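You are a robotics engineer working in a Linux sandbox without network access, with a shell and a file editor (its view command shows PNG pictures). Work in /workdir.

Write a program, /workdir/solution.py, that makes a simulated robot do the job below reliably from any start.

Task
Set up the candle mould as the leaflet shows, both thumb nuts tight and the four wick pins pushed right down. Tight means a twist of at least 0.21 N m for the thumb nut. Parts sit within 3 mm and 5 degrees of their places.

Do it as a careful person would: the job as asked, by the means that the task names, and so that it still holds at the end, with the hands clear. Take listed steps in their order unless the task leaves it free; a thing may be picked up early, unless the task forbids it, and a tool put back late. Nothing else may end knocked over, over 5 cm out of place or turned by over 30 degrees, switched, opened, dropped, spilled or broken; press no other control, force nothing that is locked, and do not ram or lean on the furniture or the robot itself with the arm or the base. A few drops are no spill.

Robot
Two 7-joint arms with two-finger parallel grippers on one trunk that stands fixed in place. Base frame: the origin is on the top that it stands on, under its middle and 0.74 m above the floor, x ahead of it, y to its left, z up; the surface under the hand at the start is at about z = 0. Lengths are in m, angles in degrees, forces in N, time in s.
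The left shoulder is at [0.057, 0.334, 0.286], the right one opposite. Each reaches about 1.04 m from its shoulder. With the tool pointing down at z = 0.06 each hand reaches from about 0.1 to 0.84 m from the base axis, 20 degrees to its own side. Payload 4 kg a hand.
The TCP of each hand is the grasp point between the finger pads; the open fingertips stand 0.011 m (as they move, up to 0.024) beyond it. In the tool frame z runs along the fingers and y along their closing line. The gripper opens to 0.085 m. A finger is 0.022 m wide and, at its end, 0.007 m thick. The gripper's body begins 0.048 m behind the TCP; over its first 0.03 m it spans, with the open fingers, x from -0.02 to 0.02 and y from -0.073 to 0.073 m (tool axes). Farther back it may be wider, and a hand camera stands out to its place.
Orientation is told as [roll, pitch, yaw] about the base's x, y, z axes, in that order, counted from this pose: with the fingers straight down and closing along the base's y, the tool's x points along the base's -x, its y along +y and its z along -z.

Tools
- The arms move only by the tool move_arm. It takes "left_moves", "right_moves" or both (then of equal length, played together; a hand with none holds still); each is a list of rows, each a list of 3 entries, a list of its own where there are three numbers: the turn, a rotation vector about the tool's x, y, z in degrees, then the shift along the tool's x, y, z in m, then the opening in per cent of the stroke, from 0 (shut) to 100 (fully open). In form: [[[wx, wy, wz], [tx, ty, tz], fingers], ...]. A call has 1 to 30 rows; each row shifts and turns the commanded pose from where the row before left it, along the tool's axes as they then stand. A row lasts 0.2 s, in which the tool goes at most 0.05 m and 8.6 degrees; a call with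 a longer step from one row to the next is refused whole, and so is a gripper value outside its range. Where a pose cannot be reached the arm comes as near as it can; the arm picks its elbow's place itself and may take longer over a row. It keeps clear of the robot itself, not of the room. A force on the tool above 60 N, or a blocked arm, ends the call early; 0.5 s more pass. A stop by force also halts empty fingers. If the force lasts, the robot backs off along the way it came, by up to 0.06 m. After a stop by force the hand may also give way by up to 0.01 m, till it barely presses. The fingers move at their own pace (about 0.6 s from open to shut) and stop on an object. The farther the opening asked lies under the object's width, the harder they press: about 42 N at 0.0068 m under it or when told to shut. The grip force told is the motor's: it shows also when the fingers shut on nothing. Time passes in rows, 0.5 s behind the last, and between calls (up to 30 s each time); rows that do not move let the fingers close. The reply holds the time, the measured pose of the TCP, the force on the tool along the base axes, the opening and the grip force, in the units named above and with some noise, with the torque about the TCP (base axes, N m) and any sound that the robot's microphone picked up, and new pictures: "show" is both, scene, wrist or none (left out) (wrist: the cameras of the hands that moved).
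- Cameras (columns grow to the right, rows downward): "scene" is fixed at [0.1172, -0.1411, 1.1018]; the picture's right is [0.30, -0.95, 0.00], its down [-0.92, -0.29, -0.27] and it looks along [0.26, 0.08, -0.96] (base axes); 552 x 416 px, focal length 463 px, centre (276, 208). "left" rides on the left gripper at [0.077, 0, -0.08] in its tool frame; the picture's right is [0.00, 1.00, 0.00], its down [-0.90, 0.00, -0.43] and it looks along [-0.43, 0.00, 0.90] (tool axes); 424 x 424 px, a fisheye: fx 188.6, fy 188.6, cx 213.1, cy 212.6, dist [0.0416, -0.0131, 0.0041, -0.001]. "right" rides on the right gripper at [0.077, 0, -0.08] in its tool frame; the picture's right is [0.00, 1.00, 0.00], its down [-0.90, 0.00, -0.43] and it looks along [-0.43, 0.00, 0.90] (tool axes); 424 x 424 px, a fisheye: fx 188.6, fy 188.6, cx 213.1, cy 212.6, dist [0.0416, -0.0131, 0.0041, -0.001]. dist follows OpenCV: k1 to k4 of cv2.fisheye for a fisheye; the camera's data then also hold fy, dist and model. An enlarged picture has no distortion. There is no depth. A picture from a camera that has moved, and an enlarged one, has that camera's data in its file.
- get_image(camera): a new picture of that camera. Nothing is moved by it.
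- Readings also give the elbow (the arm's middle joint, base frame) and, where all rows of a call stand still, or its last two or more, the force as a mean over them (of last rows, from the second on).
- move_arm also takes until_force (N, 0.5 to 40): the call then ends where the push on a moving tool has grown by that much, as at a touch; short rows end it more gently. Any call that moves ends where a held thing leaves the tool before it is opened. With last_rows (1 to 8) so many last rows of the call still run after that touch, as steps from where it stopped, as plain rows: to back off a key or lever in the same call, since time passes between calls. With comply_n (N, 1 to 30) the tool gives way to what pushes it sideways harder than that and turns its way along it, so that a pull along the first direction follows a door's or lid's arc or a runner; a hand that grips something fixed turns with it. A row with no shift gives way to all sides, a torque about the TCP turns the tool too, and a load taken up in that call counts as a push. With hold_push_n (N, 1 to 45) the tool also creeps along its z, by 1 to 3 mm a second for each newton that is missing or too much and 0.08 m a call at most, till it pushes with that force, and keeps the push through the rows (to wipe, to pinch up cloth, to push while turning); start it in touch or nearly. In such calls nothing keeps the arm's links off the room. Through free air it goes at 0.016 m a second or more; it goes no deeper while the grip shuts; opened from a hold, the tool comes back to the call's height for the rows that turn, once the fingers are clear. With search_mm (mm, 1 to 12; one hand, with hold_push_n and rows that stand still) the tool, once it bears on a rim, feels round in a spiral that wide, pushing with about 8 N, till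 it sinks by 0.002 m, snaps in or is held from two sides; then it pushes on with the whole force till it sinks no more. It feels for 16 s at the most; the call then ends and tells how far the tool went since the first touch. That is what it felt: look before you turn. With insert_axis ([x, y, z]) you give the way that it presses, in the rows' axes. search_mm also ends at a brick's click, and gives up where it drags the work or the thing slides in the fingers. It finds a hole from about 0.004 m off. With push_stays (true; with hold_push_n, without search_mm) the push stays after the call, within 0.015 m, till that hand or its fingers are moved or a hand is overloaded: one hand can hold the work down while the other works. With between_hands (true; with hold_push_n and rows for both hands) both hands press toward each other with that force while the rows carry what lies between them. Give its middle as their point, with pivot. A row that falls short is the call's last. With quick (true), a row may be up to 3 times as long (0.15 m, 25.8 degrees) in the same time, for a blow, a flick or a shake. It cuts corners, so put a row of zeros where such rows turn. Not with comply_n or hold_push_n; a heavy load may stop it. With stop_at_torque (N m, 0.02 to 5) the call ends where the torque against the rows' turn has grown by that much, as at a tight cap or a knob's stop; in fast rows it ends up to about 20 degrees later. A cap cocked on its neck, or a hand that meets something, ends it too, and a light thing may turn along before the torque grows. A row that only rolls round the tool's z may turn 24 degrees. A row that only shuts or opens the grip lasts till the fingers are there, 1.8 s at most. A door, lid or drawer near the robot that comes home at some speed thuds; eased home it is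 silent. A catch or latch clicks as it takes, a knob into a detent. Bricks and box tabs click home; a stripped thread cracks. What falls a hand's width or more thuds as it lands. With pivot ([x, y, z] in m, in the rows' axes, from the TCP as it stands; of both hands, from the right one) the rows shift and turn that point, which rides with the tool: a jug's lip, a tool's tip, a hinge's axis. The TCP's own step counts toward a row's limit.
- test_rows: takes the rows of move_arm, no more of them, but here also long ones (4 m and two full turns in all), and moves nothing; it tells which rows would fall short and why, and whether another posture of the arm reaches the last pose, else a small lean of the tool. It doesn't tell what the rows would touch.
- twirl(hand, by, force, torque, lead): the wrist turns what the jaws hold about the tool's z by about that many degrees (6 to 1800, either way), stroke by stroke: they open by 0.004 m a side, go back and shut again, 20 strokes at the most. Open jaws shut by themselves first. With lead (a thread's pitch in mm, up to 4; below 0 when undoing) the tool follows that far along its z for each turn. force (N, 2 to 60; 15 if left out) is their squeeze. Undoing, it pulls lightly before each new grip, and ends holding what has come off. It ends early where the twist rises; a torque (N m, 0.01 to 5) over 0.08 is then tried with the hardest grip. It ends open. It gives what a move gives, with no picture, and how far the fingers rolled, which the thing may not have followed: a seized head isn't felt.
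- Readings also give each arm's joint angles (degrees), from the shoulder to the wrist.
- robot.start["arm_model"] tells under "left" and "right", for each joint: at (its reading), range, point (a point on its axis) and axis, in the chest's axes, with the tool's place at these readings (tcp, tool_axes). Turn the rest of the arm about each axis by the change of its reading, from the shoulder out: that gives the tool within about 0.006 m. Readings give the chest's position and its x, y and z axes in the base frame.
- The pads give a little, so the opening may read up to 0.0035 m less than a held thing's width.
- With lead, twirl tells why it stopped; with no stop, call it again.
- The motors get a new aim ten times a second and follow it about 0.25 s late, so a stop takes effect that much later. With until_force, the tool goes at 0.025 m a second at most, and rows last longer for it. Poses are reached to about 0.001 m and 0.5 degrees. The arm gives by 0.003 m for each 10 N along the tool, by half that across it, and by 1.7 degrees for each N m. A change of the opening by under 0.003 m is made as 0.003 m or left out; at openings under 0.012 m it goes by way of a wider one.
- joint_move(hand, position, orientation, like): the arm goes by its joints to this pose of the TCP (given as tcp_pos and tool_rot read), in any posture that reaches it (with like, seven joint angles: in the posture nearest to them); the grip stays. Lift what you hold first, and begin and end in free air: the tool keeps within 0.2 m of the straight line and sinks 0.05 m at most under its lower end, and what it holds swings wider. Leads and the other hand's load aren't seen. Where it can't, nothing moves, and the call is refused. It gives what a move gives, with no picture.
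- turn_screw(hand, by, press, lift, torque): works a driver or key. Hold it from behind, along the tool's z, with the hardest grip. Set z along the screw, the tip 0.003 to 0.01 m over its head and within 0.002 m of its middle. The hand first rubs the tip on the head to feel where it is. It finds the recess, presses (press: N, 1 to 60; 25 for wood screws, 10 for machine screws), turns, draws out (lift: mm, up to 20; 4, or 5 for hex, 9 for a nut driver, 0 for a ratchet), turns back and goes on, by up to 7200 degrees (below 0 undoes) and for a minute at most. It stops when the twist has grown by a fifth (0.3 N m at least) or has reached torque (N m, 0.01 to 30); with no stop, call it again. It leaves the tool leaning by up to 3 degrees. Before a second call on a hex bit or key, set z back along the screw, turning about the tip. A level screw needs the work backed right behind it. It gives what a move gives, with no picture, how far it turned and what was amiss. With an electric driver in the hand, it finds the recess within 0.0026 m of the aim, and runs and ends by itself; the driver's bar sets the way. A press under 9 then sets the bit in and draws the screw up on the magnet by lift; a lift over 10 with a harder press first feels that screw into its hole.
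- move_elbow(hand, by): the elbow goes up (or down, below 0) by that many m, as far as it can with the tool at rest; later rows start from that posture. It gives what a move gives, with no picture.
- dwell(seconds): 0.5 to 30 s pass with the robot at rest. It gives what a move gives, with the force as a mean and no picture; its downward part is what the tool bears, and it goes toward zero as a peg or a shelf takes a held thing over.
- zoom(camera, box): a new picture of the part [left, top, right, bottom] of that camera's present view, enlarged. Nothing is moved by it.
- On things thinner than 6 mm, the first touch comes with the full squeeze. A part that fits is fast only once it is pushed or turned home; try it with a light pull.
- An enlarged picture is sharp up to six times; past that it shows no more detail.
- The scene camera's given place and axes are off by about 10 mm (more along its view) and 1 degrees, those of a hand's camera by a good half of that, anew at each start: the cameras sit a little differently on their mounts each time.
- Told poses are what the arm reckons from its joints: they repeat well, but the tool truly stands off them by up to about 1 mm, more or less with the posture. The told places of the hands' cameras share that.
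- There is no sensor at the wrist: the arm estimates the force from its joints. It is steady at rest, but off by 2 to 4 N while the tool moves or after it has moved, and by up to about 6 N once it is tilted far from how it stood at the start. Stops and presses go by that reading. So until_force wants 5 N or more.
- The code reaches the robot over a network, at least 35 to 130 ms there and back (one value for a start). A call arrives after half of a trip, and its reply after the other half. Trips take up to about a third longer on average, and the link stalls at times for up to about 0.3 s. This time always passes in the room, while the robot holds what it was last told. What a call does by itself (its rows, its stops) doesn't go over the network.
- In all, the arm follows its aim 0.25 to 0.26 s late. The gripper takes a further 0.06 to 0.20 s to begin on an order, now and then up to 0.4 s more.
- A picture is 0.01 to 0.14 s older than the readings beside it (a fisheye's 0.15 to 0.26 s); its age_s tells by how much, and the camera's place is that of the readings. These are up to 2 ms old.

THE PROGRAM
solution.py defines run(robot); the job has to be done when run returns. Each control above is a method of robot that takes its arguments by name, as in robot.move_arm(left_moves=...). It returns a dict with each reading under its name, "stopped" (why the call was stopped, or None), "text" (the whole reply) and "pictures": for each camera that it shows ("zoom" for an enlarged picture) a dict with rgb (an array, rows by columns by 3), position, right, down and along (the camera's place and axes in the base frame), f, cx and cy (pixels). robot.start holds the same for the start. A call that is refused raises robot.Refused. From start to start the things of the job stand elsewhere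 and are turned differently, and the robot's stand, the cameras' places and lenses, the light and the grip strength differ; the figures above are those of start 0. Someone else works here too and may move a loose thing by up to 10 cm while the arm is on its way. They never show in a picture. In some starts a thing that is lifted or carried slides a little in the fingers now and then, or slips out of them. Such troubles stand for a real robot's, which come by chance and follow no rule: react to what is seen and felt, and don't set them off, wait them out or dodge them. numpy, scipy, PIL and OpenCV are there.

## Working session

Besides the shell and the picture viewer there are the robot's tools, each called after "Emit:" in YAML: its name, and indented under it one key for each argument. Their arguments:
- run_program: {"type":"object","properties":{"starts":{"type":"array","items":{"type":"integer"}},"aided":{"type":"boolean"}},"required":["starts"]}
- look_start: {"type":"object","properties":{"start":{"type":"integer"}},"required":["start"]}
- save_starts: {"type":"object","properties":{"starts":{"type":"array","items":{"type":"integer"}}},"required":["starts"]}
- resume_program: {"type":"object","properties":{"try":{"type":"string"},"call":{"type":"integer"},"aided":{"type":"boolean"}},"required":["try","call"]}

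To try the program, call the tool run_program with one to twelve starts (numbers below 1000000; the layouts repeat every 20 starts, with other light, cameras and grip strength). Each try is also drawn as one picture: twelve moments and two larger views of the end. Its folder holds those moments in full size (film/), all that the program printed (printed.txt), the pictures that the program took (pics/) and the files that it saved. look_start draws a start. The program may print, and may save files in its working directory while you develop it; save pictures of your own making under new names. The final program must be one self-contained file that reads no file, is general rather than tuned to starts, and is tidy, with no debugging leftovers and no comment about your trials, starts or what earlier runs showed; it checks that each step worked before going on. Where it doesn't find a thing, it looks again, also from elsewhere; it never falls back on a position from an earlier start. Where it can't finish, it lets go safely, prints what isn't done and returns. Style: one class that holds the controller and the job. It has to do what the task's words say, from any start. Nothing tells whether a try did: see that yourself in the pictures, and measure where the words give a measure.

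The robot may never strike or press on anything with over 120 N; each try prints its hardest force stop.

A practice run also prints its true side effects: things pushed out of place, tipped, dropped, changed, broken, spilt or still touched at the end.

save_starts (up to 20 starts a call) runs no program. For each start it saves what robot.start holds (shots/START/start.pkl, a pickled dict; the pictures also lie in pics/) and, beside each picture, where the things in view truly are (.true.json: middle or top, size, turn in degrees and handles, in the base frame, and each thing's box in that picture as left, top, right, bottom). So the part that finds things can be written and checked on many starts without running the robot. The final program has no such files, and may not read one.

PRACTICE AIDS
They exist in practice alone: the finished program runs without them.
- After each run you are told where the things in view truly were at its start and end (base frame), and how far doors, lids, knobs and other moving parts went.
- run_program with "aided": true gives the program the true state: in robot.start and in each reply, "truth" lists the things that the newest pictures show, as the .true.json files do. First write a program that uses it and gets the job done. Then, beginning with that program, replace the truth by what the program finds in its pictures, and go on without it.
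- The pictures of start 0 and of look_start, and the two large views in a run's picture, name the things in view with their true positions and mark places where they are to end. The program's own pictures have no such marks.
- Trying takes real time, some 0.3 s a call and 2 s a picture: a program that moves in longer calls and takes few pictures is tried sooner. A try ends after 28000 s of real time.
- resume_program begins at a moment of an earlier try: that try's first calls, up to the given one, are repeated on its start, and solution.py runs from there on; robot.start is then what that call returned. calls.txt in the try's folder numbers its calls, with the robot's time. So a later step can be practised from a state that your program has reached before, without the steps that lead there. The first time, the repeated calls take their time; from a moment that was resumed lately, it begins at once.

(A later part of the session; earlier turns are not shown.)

```bash
cd /workdir && ls && wc -l src/*.py && ls runs | tail -20
```

```text
build.sh
dev
pics
runs
shots
solution.py
src
start0
t_truth.py
v
   427 src/a_vision.py
    37 src/b1_map.py
   382 src/b2_survey.py
   442 src/c_control.py
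   700 src/d_job.py
  1988 total
019_start146
019_start149
020_start100
020_start126
020_start133
020_start135
020_start136
020_start138
020_start139
020_start146
020_start149
021_start100
021_start126
021_start133
021_start135
021_start136
021_start139
021_start142
021_start145
021_start148
```

```bash
cd /workdir && cat src/d_job.py | sed -n 1,360p
```

```text
    def locate(self, arm, thing, span):
        """Measures a loose thing within span (mm) of where it was; tells whether it is there."""
        form, long = SHAPES[thing.kind], thing.kind in LONG
        points, pivot = body_points(form, thing.pose), thing.pose if long else hub(thing)
        reach = 0.025 if is_racked(thing) else 0.2
        views = [self.zoom(arm, points[norm(points - pivot[:3, 3], axis=1) < reach], span * MM)]
        if long:
            views += [self.zoom(arm, apply(thing.pose, np.array([(0, 0, 0.01), (x, 0, 0.01)])), 0.03)
                      for x in (-0.12, 0.12)]
            sigmas, spans = (5, 5, 5, 3 if thing.kind == 'plate' else 0.5, 1, 3), (span, span, span, 0, 0, span / 5)
        else:
            sigmas = (5, 5, *np.minimum(leeway(thing), (1.5, 2, 2, 8)))
            spans = (span, span, 0, 0, 0, sigmas[5] / 2)
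        with self.leaving_out([thing]):
            found = measure(views, [(form, inv(pivot) @ thing.pose)], pivot, sigmas, spans, self.scene())
        if found.match < 0.5 or found.count < 15:
            return False
        if is_racked(thing):
            thing.pose = shift(*found.pose[:2, 3], thing.pose[2, 3]) @ spin(heading(thing.pose))
        else:
            thing.pose = found.pose @ inv(pivot) @ thing.pose
        return True

    def locate_base(self, arm, spots):
        """Measures the mould, with closer looks at the spots (its own mm)."""
        screens = bodies(self.loose)
        if arm.held:
            screens.append((SHAPES[arm.held.kind], self.tool(arm) @ arm.held.in_hand))
        views = [self.zoom(arm, corners(SHAPES['base'], self.base), 0.005)]
        views += [self.zoom(arm, apply(self.base, np.array(spot) * MM), 0.035) for spot in spots]
        level = shift(*self.base[:2, 3]) @ spin(heading(self.base))
        found = measure(views, self.assembly(), level, (5, 5, 0.3, 0.002, 0.002, 2), (7, 7, 0, 0, 0, 1.5), screens)
        if found.match < 0.33 or found.count < 60:
            self.lost.append(('base', self.base))
            raise Trouble('the mould is not where it was')
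        self.base = found.pose

    def look_in_hand(self, arm):
        """Measures how the held part sits between the fingers, searching ever wider if it has slid."""
        thing, tool = arm.held, self.tool(arm)
        form, pose = SHAPES[thing.kind], tool @ thing.in_hand
        points = body_points(form, pose)
        if thing.kind in LONG:
            points = points[apply(inv(tool), points)[:, 0] > -0.06]
        views = [self.zoom(arm, points, 0.008)]
        pivot = tool @ shift(z=(fingertip(thing.width) - 8) * MM)
        sigmas, searches = (3, 0.3, 3, 0.5, 3, 0.4), (None, (3, 0, 4, 0, 3, 0), (8, 0, 14, 0, 14, 0))
        if thing.kind == 'pin':
            pivot, sigmas, searches = pose @ shift(z=PIN_HEAD), (0.1, 0.3, 3, 0.7, 0.01, 0.01), [(0, 0, 6, 1.5, 0, 0)]
        best = Bag(pose=pivot, match=0.35)
        for spans in searches:
            found = measure(views, [(form, inv(pivot) @ pose)], pivot, sigmas, spans, self.scene())
            if found.match > best.match + 0.1 and found.count > 25:
                best = found
            if best.match > 0.75:
                break
        thing.in_hand = inv(tool) @ best.pose @ inv(pivot) @ pose

    def look_at_tip(self, arm, pose):
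        """Measures how a held pin has swung between the pads, from near this pose and against three backgrounds."""
        head, views = arm.held.in_hand @ shift(z=PIN_HEAD), []
        for side in (-0.01, 0.01, 0):
            self.move(arm, pose @ shift(y=side), step=0.02)
            views.append(self.zoom(arm, apply(self.tool(arm), arm.held.in_hand[:3, 3]), 0.042))
        arm.held.in_hand = head @ spin(0, pin_swing(views, head)) @ shift(z=-PIN_HEAD)

    def inspect(self, arm, kind, seat):
        """The pose of a part that has been let go at its seat, though perhaps not yet right down."""
        form, proud = SHAPES[kind], PROUD.get(kind, 0)
        pose = shift(z=proud * MM) @ self.base @ seat
        points = body_points(form, pose)
        views = [self.zoom(arm, points[points[:, 2] > points[:, 2].max() - 0.03], 0.008 + proud * MM)]
        found = measure(views, [(form, np.eye(4))], pose, (1.5, 1.5, 1 + proud, 0.3, 0.3, 0.2),
                        (2, 2, 1.4 * proud, 0, 0, 0), self.scene())
        return found.pose if found.match > 0.5 else None

    # ------------------------------------------------------------ survey

    def chart(self, arm):
        tiles = [self.view(arm, [left, top, left + 140, top + 140]) for top in (25, 135) for left in (20, 142, 264)]
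        limbs = []
        for other in self.arms:
            pose, points, _ = self.forward(other, self.joints(other))
            chain = [points[1] * (1, 1, 0), points[1], points[3], apply(pose, (0, 0, -WRIST))]
            chain += [pose[:3, 3]] * (other is not arm)
            limbs += [point for ends in zip(chain, chain[1:]) for point in np.linspace(*ends, 12)]
        return make_chart(self.view(arm), tiles, limbs)

    def tour(self, charts, stations):
        """Adds a chart from high above each station, or from as near as the arm gets, and yields after each."""
        for side, ahead, left in stations:
            arm, wanted = self.arms[side < 0], at_height(self.bench @ shift(ahead, left), 0.42)
            way = self.home(arm)[:3, 3] - wanted[:3, 3]
            poses = (shift(*(way * part)) @ wanted @ spin(yaw * side) @ DOWN
                     for part, yaw in product(np.arange(0, 1, 0.1), (45, 90, 0, 135, -45)))
            pose = next((pose for pose in poses if self.posture(arm, pose) is not None), None)
            if pose is not None and not arm.held and all(apart(pose, chart.whole.tool) > 0.06 for chart in charts):
                with suppress(Trouble):
                    self.travel(arm, pose)
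                    self.fingers(arm, 85)
                    charts.append(self.chart(arm))
                    yield

    @staticmethod
    def home(arm):
        return shift(0.25, 0.19 * arm.side, 0.42) @ spin(0, -10) @ DOWN

    def first_look(self):
        """Raises both hands, calibrates their cameras and finds how the bench lies before the robot."""
        for arm in self.arms:
            self.move(arm, self.home(arm), rest=0)
        for arm in self.arms:
            for yaw in (0, 40, 80):
                self.swing(arm, self.home(arm) @ spin(-yaw * arm.side))
                if self.calibrate(arm):
                    break
        charts = [self.chart(arm) for arm in self.arms]
        for kind, behind in (('bar', 0.0), ('base', 0.1)):
            for thing in find_things(charts, kind, 1):
                self.bench = shift(*thing.pose[:2, 3]) @ spin(heading(thing.pose) % 180 - 90) @ shift(behind)
                self.wall = self.bench @ shift(x=0.17)
                return charts
        self.bench = shift(x=0.3)
        return charts

    def missing(self, kind):
        """How many parts of this kind are neither on the mould nor known to lie loose."""
        kinds = [other for other, _ in self.built] + [self.placed] + [thing.kind for thing in self.loose]
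        return len(SEATS[kind].places) - kinds.count(kind)

    def survey(self):
        """Looks from one place after another till the mould and all its parts are found, and maps the rest."""
        charts = self.first_look()
        for _ in self.tour(charts, STATIONS):
            if len(charts) > 3 and (self.base is not None or self.find_base(charts)):
                self.take_stock(charts)
                for kind in filter(self.missing, SEATS) if len(charts) > 4 else ():
                    if kind not in LONG and self.examine(kind, self.suspects(charts, kind, True)):
                        self.take_stock(charts)
                if not any(map(self.missing, SEATS)):
                    break
        if self.base is None:
            raise Trouble('the base is not to be seen')

    def find_base(self, charts):
        bases = find_things(charts, 'base', 1)
        if self.built:
            bases = [confirm(charts, Bag(kind='base', pose=pose, contrast=1), self.assembly(), ())
                     for pose in [self.base] + [base.pose @ spin(yaw) for base in bases for yaw in (0, 180)]]
            bases = [base for base in bases if base.match > 0.45]
        if bases:
            pose = max(bases, key=lambda base: base.match).pose
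            self.base = pose @ spin(180 * (self.base is not None and pose[:3, 0] @ self.base[:3, 0] < 0))
        return bool(bases)

    def find_missing(self, charts, kind):
        self.loose += find_things(charts, kind, self.missing(kind), [Bag(kind='base', pose=self.base)] + self.loose)

    def outlines(self):
        leaflet = [] if self.leaflet is None else [(LEAFLET, self.leaflet)]
        return [body_points(form, pose) for form, pose in self.scene() + leaflet] + self.stand()

    def take_stock(self, charts):
        """Finds the parts as they are laid out, the furniture, and what else stands on the table."""
        for kind in filter(self.missing, list(LOOKS)[1:]):
            self.find_missing(charts, kind)
        pins = [thing for thing in self.loose if thing.kind == 'pin']
        pins = [pin for pin in pins if in_rack(pin, pins)]
        if self.leaflet is None and len(pins) > 1:
            self.leaflet, self.wall = find_furniture(charts, pins)
            self.bench[:3, :3] = self.wall[:3, :3]
        self.rests = [thing.pose for thing in self.loose if thing.kind in LONG]
        self.clutter, self.table = clutter_heights(charts, self.outlines())
        for thing in [Bag(kind='base', pose=self.base)] + self.loose:
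            radius, top = STANDS.get(thing.kind, (0.17 if thing.kind == 'base' else 0.05, 1))
            self.table |= around(thing.pose, radius)
            np.minimum(self.clutter, top, out=self.clutter, where=around(thing.pose, radius))

    def suspects(self, charts, kind, anywhere):
        """Spots that may hold a missing part, told by its shape or colour or as new; as a rule on bare table only."""
        least = (0.33 if anywhere else 0.5) * LOOKS[kind].full
        spots = [thing.pose for thing in round_candidates(charts, kind) if thing.contrast > least]
        if kind != 'pin':
            blobs = (clutter_heights(charts, self.outlines())[0] > 0) & (widen(self.clutter, 6) == 0)
            spots += blob_places(charts, kind, blobs)
        elif self.built:
            bearing, shaft = np.maximum(self.height_map(), self.clutter) + 0.015, np.linspace((0, 0, -PIN_HEAD), 0, 40)
            spots = [head for head in fallen_pins(charts, self.outlines()) if not is_clear(bearing, apply(head, shaft))] + spots
        else:
            pins = [hub(thing) @ frame(self.bench[:3, :3]) for thing in self.loose if thing.kind == kind]
            spots = [pin @ shift(y=side * 0.039) for pin in pins for side in (-1, 1)] + spots
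        bare = widen(np.uint8(self.table), -20)
        areas = [bare] + [widen(bare, 80) - bare] * anywhere
        return [spot for area in areas for spot in spots if area[tuple(map_cells(spot[:3, 3]))]]

    def make_out(self, kind, spot, floor):
        """The part that is at this spot, or None; one that lies askew is looked at from three sides."""
        screens = [(form, pose) for form, pose in self.scene() if form is not SHAPES['base']]
        if lean(spot) > 1:
            views, thing = [], Bag(kind=kind, pose=spot @ shift(z=-PIN_HEAD), askew=True)
        else:
            views = [self.zoom(self.go_over(spot), spot[:3, 3], 0.07 if kind == 'tube' else 0.055)]
            thing = identify(views[0], kind, spot[:3, 3], floor, screens)
        if thing and thing.askew:
            points = body_points(SHAPES[kind], thing.pose)
            while len(views) < 3:
                views.append(self.zoom(self.go_over(shift(*points.mean(0)), views), points, 0.025))
            return thing if triangulate(views, thing, screens) else None
        return thing

    def examine(self, kind, spots):
        """Looks closely at a few of the spots for missing parts, and notes them however they lie."""
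        heights, looks, before = self.height_map(), 0, len(self.loose)
        taken = [hub(Bag(kind=kind, pose=pose)) for form, pose in self.scene() if form is SHAPES[kind]]
        for spot in spots:
            if looks == 3 or not self.missing(kind):
                break
            tried = taken + [old for other, old in self.looked_at if other == kind]
            buried = heights[tuple(map_cells(spot[:3, 3]))] > (0.18 if kind == 'pin' else 0.15)
            if buried or any(apart(spot, pose) < 0.016 for pose in tried):
                continue
            self.looked_at.append((kind, spot))
            with suppress(Trouble):
                thing = self.make_out(kind, spot, np.median(heights[around(spot, 0.012)]))
                looks += 1
                if thing and all(norm((hub(thing) - pose)[:3, 3]) > 0.011 for pose in taken):
                    self.loose.append(thing)
                    taken.append(hub(thing))
                    self.clutter[around(hub(thing), 0.025)] = 0
        return len(self.loose) > before

    def seek(self, kind, near):
        """Looks for the mould or for a missing part, first where it was last and then ever farther off."""
        charts, self.looked_at = [], []
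        if kind not in (*LONG, 'base') and self.examine(kind, [shift(*near[:3, 3])]):
            return
        stations = sorted(STATIONS, key=lambda station: apart(self.bench @ shift(*station[1:]), near))
        for _ in self.tour(charts, stations):
            if len(charts) > 1:
                if kind in LONG:
                    self.find_missing(charts, kind)
                elif kind != 'base':
                    spots = self.suspects(charts[-6:], kind, len(charts) > 4)
                    self.examine(kind, sorted(spots, key=lambda spot: apart(spot, near) > 0.3))
                if self.find_base(charts) if kind == 'base' else not self.missing(kind):
                    return

    # ---------------------------------------------------------- planning

    def ladders(self, without=(), goal=None):
        """Maps of the obstacles, ever less grown, each with the cost of needing it."""
        with self.leaving_out(without):
            return [[(widen(heights, margin), cost) for margin, cost in margins]
                    for heights, margins in ((self.height_map(goal), MARGINS), (self.clutter, CLUTTER_MARGINS))]

    def reaches(self, kind, pose, grasp, hold, ladders, rolls):
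        """The ways in which the arms can hold a part at this pose; each has a cost."""
        opened = np.vstack([hand_points(hold.width), hand_points(hold.width + 2 * FINGER_ROOM)])
        middle, ways = shift(z=SHAPES[kind].size[2] / 2 * MM), []
        for yaw, roll in product(range(0, 360, 180 if kind in LONG else 10), both_ways(rolls)):
            turned = spin(yaw) @ middle @ spin(0, 0, roll) @ inv(middle)
            tool = pose @ turned @ grasp
            if not all(is_clear(ladder[-1][0], apply(tool, opened[::9])) for ladder in ladders):
                continue
            above = self.hover(tool, tool[2, 3] - underside(kind, pose))
            postures = [(arm, self.posture(arm, tool), self.posture(arm, above)) for arm in self.arms]
            postures = [(arm, low, high) for arm, low, high in postures
                        if low is not None and high is not None and abs(high - low).max() < 1.5]
            points = apply(tool, opened if postures else opened[:1])
            squeeze = sum(next((cost for grown, cost in ladder if is_clear(grown, points)), np.inf)
                          for ladder in ladders)
            for arm, low, high in postures if squeeze < np.inf else ():
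                repeats = sum(arm is other and apart(tool, tried) < 0.03 and norm(twist(inv(tool) @ tried)) < 0.4
                              for other, tried in self.failed)
                ways.append(Bag(arm=arm, turned=turned, tool=tool, above=above, joints=high,
                                cost=squeeze + abs(roll) / 4 + 10 * repeats + 2 * (abs(low[6]) > 2.6)))
        return ways

    def can_pick(self, thing, limit=np.inf):
        """Tells whether some grip gets at the thing for less than this cost."""
        ladders, kind = self.ladders([thing]), thing.kind
        return any(way.cost < limit for ends in either_end(thing) for hold in GRIPS[kind]
                   for tilt in both_ways(hold.tilts) for way in
                   self.reaches(kind, thing.pose @ ends, grasp_pose(kind, hold, tilt), hold, ladders, hold.rolls))

    def plan(self, things, goal, seating):
        """The best way to bring one of the things to the goal pose, or None."""
        kind, best = things[0].kind, None
        around_goal = self.ladders(things * (len(things) == 1), goal)
        choices = [(thing, ends, ladders) for thing in things for ladders in [self.ladders([thing])]
                   for ends in either_end(thing)]
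        holds = [(tilt, hold) for hold in GRIPS[kind] if hold.seats or not seating for tilt in both_ways(hold.tilts)]
        for tilt, hold in sorted(holds, key=lambda pair: abs(pair[0])):
            if best and best.cost < abs(tilt) / 5 + 2 * (tilt != best.tilt):
                continue
            grasp = grasp_pose(kind, hold, tilt)
            puts = self.reaches(kind, goal, grasp, hold, around_goal, (0,))
            for thing, ends, ladders in choices if puts else ():
                for pick in self.reaches(kind, thing.pose @ ends, grasp, hold, ladders, hold.rolls):
                    arm = pick.arm
                    approach = abs(pick.joints - self.joints(arm)).max() / 3 + 0.7 * arm.parked
                    for put in (put for put in puts if put.arm is arm):
                        cost = abs(tilt) / 5 + pick.cost + put.cost + approach + abs(put.joints - pick.joints).max() / 3
                        cost += abs(put.joints[6]) * (kind == 'nut')
                        if best is None or cost < best.cost:
                            best = Bag(cost=cost, arm=arm, thing=thing, hold=hold, tilt=tilt, grasp=grasp, pick=pick,
                                       turned=ends @ pick.turned, put=put, spot=None if seating else goal)
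        return best

    def open_spots(self, kind, rests, near, shun):
        """Well spread poses on open table for a part: first those nearest to the poses near, but not to the mast."""
        heights = widen(np.maximum(self.height_map(), self.clutter), 26 if kind in LONG else 45)
        for pose, size in [(self.base, (380, 200, 1)), *((pose, (250, 130, 1)) for pose in self.rests),
                           *((hub(thing), (260, 260, 1)) for thing in shun)]:
            raise_map(heights, corners(shape(size), pose), 1)
        spots = [at_height(self.bench @ shift(x, y), 0) @ rest
                 for rest, x, y in product(rests, np.arange(-0.32, 0.1, 0.04), np.arange(-0.5, 0.5, 0.04))]
        spots = [spot for spot in spots for outline in [body_points(SHAPES[kind], spot)[::5]]
                 if outline[:, 0].min() > 0.1 and is_clear(heights, outline * (1, 1, 0))]
        chosen = []
        spots.sort(key=lambda spot: sum(apart(spot, pose) for pose in near) - 4 * min(norm(spot[:2, 3]), 0.24))
        for spot in spots:
            if all(apart(spot, other) > 0.07 or norm(twist(inv(spot) @ other)) > 1 for other in chosen):
                chosen.append(spot)
        return chosen[:14]

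    def plan_by_table(self, thing, seat, shun=()):
        """A way to set the thing down where the next grip brings it on toward its seat, or None.

        A part that cannot be stood up in one go is laid on its side first.
        """
        kind, plans = thing.kind, []
        upright = [spin(yaw) for yaw in (90, 45, 135, 0)] if kind in LONG else [np.eye(4)]
        lying = [] if kind in LONG else [pose for pose in lying_poses(kind, 90) if lean(pose) < 100]
        for rests in [upright] * (kind != 'pin' and lean(thing.pose) < 135) + [lying]:
            for spot in self.open_spots(kind, rests, (seat, thing.pose), shun):
                seating = rests is upright or kind == 'pin'
                with self.leaving_out([thing]):
                    onward = self.plan([Bag(kind=kind, pose=spot)], seat if seating else shift(*spot[:2, 3]), seating)
                plan = onward and onward.pick.cost < 4 and self.plan([thing], spot, False)
                if plan:
                    plan.cost += onward.cost + 5
                    plans.append(plan)
                if len(plans) == 3:
                    break
            if plans:
                return min(plans, key=lambda plan: plan.cost)
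        return None

    def plan_room(self, thing):
        """A way to move the loose neighbour that shuts the thing in, or None."""
        def distance(other):
            return norm((body_points(SHAPES[other.kind], other.pose) - hub(thing)[:3, 3])[:, :2], axis=1).min()

        for other in sorted((other for other in self.loose if other is not thing and other.kind != 'pin'), key=distance)[:3]:
            with self.leaving_out([other]):
                helps = self.can_pick(thing)
            plan = helps and self.plan_by_table(other, self.base @ seat_pose(other.kind, 0), [thing])
            if plan:
```

```bash
cd /workdir && cat src/d_job.py | sed -n 361,700p
```

```text
                return plan
        return None

    def choose(self, things, seat):
        """The best plan toward the seat: straight there, by way of the table, or by making room first."""
        plans = [self.plan(things, seat, True)]
        for thing in things:
            if not any(plan and plan.cost < 14 + 10 * (plan.spot is not None) for plan in plans):
                plans.append(self.plan_by_table(thing, seat) if self.can_pick(thing) else None)
        for thing in things:
            if not any(plans):
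                plans.append(self.plan_room(thing))
        if not any(plans):
            raise Trouble(f'no {things[0].kind} can be reached')
        return min(filter(None, plans), key=lambda plan: plan.cost)

    # ---------------------------------------------------------- handling

    def busy_arm(self):
        return next((arm for arm in self.arms if arm.held), None)

    @contextmanager
    def trying(self, arm, way):
        """Makes later plans shun this way of reaching unless what is done with it works."""
        self.failed.append((arm, way.tool))
        yield
        self.failed.pop()

    def close_in(self, plan):
        """Brings the open fingers round the planned thing, measuring it on the way, and grips it."""
        arm, thing, hold = plan.arm, plan.thing, plan.hold
        tips = apply(plan.pick.tool, hand_points(hold.width))[:, 2].min()
        over = max(body_points(SHAPES[thing.kind], thing.pose)[:, 2].max() - tips, 0) + 0.014
        # From high up a finger may hide the thing: only the look from just above it has to succeed.
        self.locate(arm, thing, 12)
        goal = thing.pose @ plan.turned @ plan.grasp
        self.move(arm, at_height(goal, self.tool(arm)[2, 3]), rest=0)
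        for _ in range(3):
            short = self.feel(arm, shift(z=over) @ goal, step=0.01)
            if not (self.locate(arm, thing, 5) or self.locate(arm, thing, 14)):
                self.loose = [other for other in self.loose if other is not thing]
                self.lost.append((thing.kind, hub(thing)))
                raise Trouble(f'the {thing.kind} is not where it was')
            before, goal = goal, thing.pose @ plan.turned @ plan.grasp
            if short > 3 or apart(goal, before) < 0.003:
                break
        if short > 3 or self.feel(arm, goal) > 3:
            raise Trouble(f'the hand cannot get at the {thing.kind}')
        self.fingers(arm, 0)
        if abs(self.width(arm) - hold.width) > min(4, hold.width - 0.8):
            self.fingers(arm, hold.width + 2 * FINGER_ROOM)
            raise Trouble(f'the {thing.kind} is not gripped properly')

    def fetch(self, plan):
        """Picks the planned thing up."""
        arm, thing = plan.arm, plan.thing
        with self.trying(arm, plan.pick):
            self.fingers(arm, plan.hold.width + 2 * FINGER_ROOM)
            self.travel(arm, self.hover(plan.pick.tool))
            self.close_in(plan)
        thing.in_hand, thing.width = inv(plan.grasp), self.width(arm)
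        thing.in_hand[::2, 3] = (inv(self.tool(arm)) @ thing.pose @ plan.turned)[::2, 3]
        self.loose = [other for other in self.loose if other is not thing]
        arm.held, arm.plan = thing, plan
        self.rise(arm)

    def holding(self, arm, pose, height=0.0):
        """The tool's pose that holds the part height (mm) above this pose."""
        return shift(z=height * MM) @ pose @ inv(arm.held.in_hand)

    def offsets(self, arm, pose):
        """How far the held part's mouths are from where this pose would put them (mm)."""
        points = mouths(arm.held.kind)
        return (apply(self.tool(arm) @ arm.held.in_hand, points) - apply(pose, points)) / MM

    def release(self, arm):
        thing, arm.held = arm.held, None
        self.fingers(arm, thing.width + 2 * FINGER_ROOM - 2)

    def set_down(self, arm, spot, bare=False):
        """Puts the held part down in this pose, if asked only on bare table, and withdraws the hand."""
        thing, tool = arm.held, self.holding(arm, spot)
        self.travel(arm, self.hover(tool, tool[2, 3] - underside(thing.kind, spot)))
        self.look_in_hand(arm)
        self.feel(arm, self.holding(arm, spot, 8), step=0.01)
        if all(self.feel(arm, self.holding(arm, spot, -4), force, 0.003) > 9 for force in (6, 10)) and bare:
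            self.clutter[around(spot, 0.02)] = 0.02
            raise Trouble(f'the {thing.kind} meets something on the table')
        thing.pose = shift(*self.offsets(arm, spot).mean(0)[:2] * MM) @ spot
        thing.askew = thing.askew and underside(thing.kind, spot) > 0.002
        self.release(arm)
        self.loose.append(thing)
        self.rise(arm)

    def take(self, kind, seat):
        """Gets a part of this kind into a grip that can seat it; returns the arm that holds it."""
        arm = self.busy_arm()
        if arm:
            plan = arm.plan
            puts = self.reaches(kind, seat, plan.grasp, plan.hold, self.ladders(goal=seat), (0,)) * (plan.spot is None)
            plan.put = min((put for put in puts if put.arm is arm), key=lambda put: put.cost, default=None)
            if plan.put and plan.put.cost < 30:
                return arm
            self.put_back(arm)
        for _ in range(6):
            things = [thing for thing in self.loose if thing.kind == kind]
            if not things:
                self.lost.append((kind, self.base))
                raise Trouble(f'no {kind} is to be seen')
            on_mould = [thing for thing in things if overlaps(thing, Bag(kind='base', pose=self.base))]
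            plan = self.choose(on_mould[:1] or things, seat)
            self.carry_out(plan)
            if plan.spot is None:
                return plan.arm
        raise Trouble(f'the {kind} cannot be gripped for its seat')

    def carry_out(self, plan):
        """Fetches the planned thing, and sets it down again if it is bound for the table."""
        self.fetch(plan)
        if plan.spot is not None:
            with self.trying(plan.arm, plan.put):
                self.set_down(plan.arm, plan.spot @ plan.put.turned, bare=True)

    def put_back(self, arm):
        self.set_down(arm, arm.held.pose @ arm.plan.turned)

    def look_ahead(self):
        """Moves parts to open places if the stack that is to grow on the base would shut them in."""
        for thing in [thing for thing in self.loose if thing.kind in ('plate', 'spacer', 'bar', 'nut')]:
            built, self.built = self.built, STEPS[:STEPS.index((thing.kind, SEATS[thing.kind].places[0]))]
            with self.leaving_out([other for other in self.loose if other.kind in dict(self.built)]):
                shut_in, self.built = not self.can_pick(thing, 9), built
            plan = shut_in and not self.busy_arm() and self.plan_by_table(thing, self.base @ seat_pose(thing.kind, 0))
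            if plan:
                self.carry_out(plan)

    # ----------------------------------------------------------- fitting

    def aim(self, arm, seat):
        """Brings the held part over its seat and measures both."""
        kind, entry, above = arm.held.kind, SEATS[arm.held.kind].entry, arm.plan.put.above
        if kind in LONG:
            poses = [shift(*(self.base[:3, 1] * side + (0, 0, 0.02))) @ above for side in (-0.1, 0.1)]
            heights, hand = widen(np.maximum(self.height_map(), self.clutter), 14), hand_points(self.width(arm))
            poses = [pose for pose in poses if self.posture(arm, pose) is not None and is_clear(heights, apply(pose, hand))]
            self.travel(arm, min(poses, key=lambda pose: apart(pose, self.tool(arm)), default=above))
            self.look_in_hand(arm)
            self.locate_base(arm, [(x, 0, 150) for x in RODS])
            self.move(arm, self.holding(arm, self.base @ seat, entry + 30))
        else:
            spots = [seat[:3, 3] / MM + (0, 0, entry)]
            self.travel(arm, above)
            self.look_in_hand(arm)
            self.locate_base(arm, spots)
            if self.offsets(arm, self.base @ seat)[0, 2] > entry + 60:
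                self.feel(arm, self.holding(arm, self.base @ seat, entry + 30), step=0.01)
                self.locate_base(arm, spots)

    def line_up(self, arm, goal, height):
        """Holds the part just above its way in, as exactly as the arm can."""
        if arm.held.kind == 'pin':
            self.look_at_tip(arm, self.holding(arm, goal, height + 42))
        self.feel(arm, self.holding(arm, goal, height + 5))
        self.look_in_hand(arm)
        for _ in range(4):
            self.feel(arm, self.holding(arm, goal, height))
            if norm(self.offsets(arm, goal)[:, :2], axis=1).max() < 0.5:
                return

    def engage(self, arm, seat):
        """Starts the held part on its seat, shifting it after each miss; returns the pose that let it in."""
        kind, goal = arm.held.kind, self.base @ seat
        entry, play, probe = SEATS[kind].entry, SEATS[kind].play, SEATS[kind].probe
        errors = np.random.default_rng().standard_t(5, (400, 3)) * SEATS[kind].scatter
        guesses = [goal @ shift(x * MM, y * MM) @ spin(yaw) for x, y, yaw in errors]
        places = np.array([apply(guess, mouths(kind))[:, :2] for guess in guesses])
        belief = np.ones(len(guesses))

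        def chance(tried):
            return (1 + np.tanh((play - norm(places - tried, axis=2) / MM) / 0.6)) / 2

        for _ in range(9):
            self.line_up(arm, goal, entry + 3)
            tried = chance(apply(self.tool(arm) @ arm.held.in_hand, mouths(kind))[:, :2])
            for force in (7,) if kind in LONG else (7, 11):
                if self.feel(arm, self.holding(arm, goal, entry - probe), force, 0.003) < 1.5:
                    break
            self.look_in_hand(arm)
            depths = entry - self.offsets(arm, goal)[:, 2]
            inside = depths > probe - 2.5
            if inside.all():
                return goal
            belief *= np.where(inside, tried, 1 - tried).prod(1) + 0.01
            goal = guesses[np.argmax([belief @ chance(place).prod(1) for place in places])]
            self.move(arm, shift(z=(depths.max() + 6) * MM) @ self.tool(arm), step=0.005, rest=0)
        raise Trouble(f'the {kind} does not go in')

    def lower(self, arm, goal, height):
        """Slides the engaged part down till it rests within height (mm) of the goal, working it if it sticks."""
        kind = arm.held.kind
        for attempt in range(4):
            if attempt > 1:
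                path = [(0, 0, 0)] + [(np.cos(k) * attempt / 2, np.sin(k) * attempt / 2, -3) for k in range(8)] + [(0, 0, -3)]
                self.send(arm, [((0, 0, 0), way * MM @ self.tool(arm)[:3, :3]) for way in np.diff(path, axis=0)])
            self.feel(arm, self.holding(arm, goal, -5), 12 if attempt else 7, 0.004)
            self.look_in_hand(arm)
            heights = self.offsets(arm, goal)[:, 2]
            if heights.max() < height:
                return
            if np.ptp(heights) > 5:
                self.feel(arm, self.holding(arm, goal, heights.max() + 2), 14)
        if self.feel(arm, self.holding(arm, goal, SEATS[kind].entry + 8), 14) > 5:
            self.release(arm)
        raise Trouble(f'the {kind} sticks above its seat')

    def twirl(self, arm, by, torque=NUT_TORQUES[0]):
        """Turns the nut between the fingers; tells whether it withstood the torque from the start."""
        reply = self.call('twirl', hand=arm.name, by=by, force=20, torque=torque, lead=np.sign(by) * THREAD_PITCH)
        arm.opening = self.width(arm)
        return 'torque asked' in reply['text'] and abs(reply['fingers rolled']) < 30

    def tighten(self, arm, seat):
        """Runs the nut that sits on its rod down till it is tight, backing it off if it binds on the way.

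        If the fingers slide on a nut that is down, it has had all they can give: less is asked to prove that.
        """
        hold, tight, torques = GRIPS['nut'][0], False, list(NUT_TORQUES)
        self.fingers(arm, hold.width + 2 * FINGER_ROOM + 2)
        for _ in range(12):
            pose = self.inspect(arm, 'nut', seat)
            if pose is None:
                break
            height = (inv(self.base @ seat) @ pose)[2, 3] / MM
            if tight and height < 2.5:
                return
            goal = shift(*pose[:3, 3]) @ spin(heading(self.tool(arm) @ DOWN)) @ grasp_pose('nut', hold, 0)
            if self.feel(arm, goal) > 3:
                break
            if tight:
                self.twirl(arm, -240)
            torque = torques.pop(0) if height < 1 and len(torques) > 1 else torques[0]
            tight = self.twirl(arm, float(np.clip(360 * (height + 2) / THREAD_PITCH, 360, 1800)), torque)
        raise Trouble('the nut does not get tight')

    def press(self, arm, seat):
        """Presses a pin that stands in the mould right down with the shut fingertips."""
        grasp = grasp_pose('pin', grip(0, SHAPES['pin'].size[2]), 0)
        touch = shift(*(self.base @ seat)[:3, 3]) @ spin(heading(self.tool(arm) @ DOWN)) @ grasp
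        self.move(arm, shift(z=0.025) @ touch, step=0.01, rest=0)
        self.fingers(arm, 0)
        self.feel(arm, shift(z=-0.008) @ touch, 15, 0.002)
        for _ in range(3):
            self.send(arm, [STILL] * 10, hold_push_n=PIN_PUSH)
            if abs(self.tool(arm)[2, 3] - touch[2, 3]) < 2 * MM:
                return
        raise Trouble('the pin does not go right down')

    def put_on(self, kind, seat):
        """Fetches a part and lets go of it on its seat; returns the arm that did."""
        arm = self.take(kind, shift(z=PROUD.get(kind, 0) * MM) @ self.base @ seat)
        seat = seat @ arm.plan.put.turned
        with self.trying(arm, arm.plan.put):
            self.aim(arm, seat)
        self.placed = kind
        goal = self.engage(arm, seat)
        self.lower(arm, self.base @ seat if kind == 'pin' else goal, {'nut': 8.5, 'pin': 12}.get(kind, 3))
        if kind == 'nut':
            arm.held = None
            self.twirl(arm, 360)
        else:
            self.release(arm)
        self.rise(arm)
        return arm

    def install(self, kind, place):
        """Fits one part of this kind at this place along the mould (mm), or finishes what a former try began."""
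        seat, arm = seat_pose(kind, place), None
        if self.busy_arm() or not self.placed:
            self.placed = None
            arm = self.put_on(kind, seat)
        if arm is None or lean(self.tool(arm) @ DOWN) > 20 or self.inspect(arm, kind, seat) is None:
            arm = self.go_over(self.base @ seat)
            self.locate_base(arm, [seat[:3, 3] / MM])
            if self.inspect(arm, kind, seat) is None:
                self.placed = None
                self.lost.append((kind, self.base @ seat))
                raise Trouble(f'the {kind} is not on its seat')
        if kind == 'nut':
            self.tighten(arm, seat)
        elif kind == 'pin':
            self.press(arm, seat)
        self.rise(arm)
        self.built.append((kind, place))
        self.placed = None

    # ----------------------------------------------------------- the job

    def persist(self, step, *arguments):
        """Does a step; after a mishap it lifts the hands, seeks what got lost and tries again."""
        for attempt in range(TRIES):
            try:
                for arm in self.arms * (attempt > 0):
                    self.rise(arm)
                while self.lost:
                    kind, near = self.lost.pop()
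                    if kind == 'base' or self.missing(kind):
                        self.seek(kind, near)
                return step(*arguments)
            except Trouble as trouble:
                last = trouble
        raise last

    def withdraw(self):
        """Puts back whatever a hand still holds and turns both arms aside."""
        for arm in self.arms:
            with suppress(Trouble):
                self.rise(arm)
                if arm.held:
                    self.put_back(arm)
        for arm in self.arms:
            with suppress(Trouble):
                self.park(arm)

    def work(self):
        try:
            self.survey()
            for kind, place in STEPS:
                if (kind, place) == ('tube', CELLS[0]):
                    with suppress(Trouble):
                        self.persist(self.look_ahead)
                self.persist(self.install, kind, place)
        except Exception as trouble:
            left = [kind for kind, _ in STEPS[len(self.built):]]
            print(f'Stopped: {trouble}. Not done:', ', '.join(f'{left.count(kind)} x {kind}' for kind in dict.fromkeys(left)))
        finally:
            self.withdraw()


def run(robot):
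    MouldSetter(robot).work()
```

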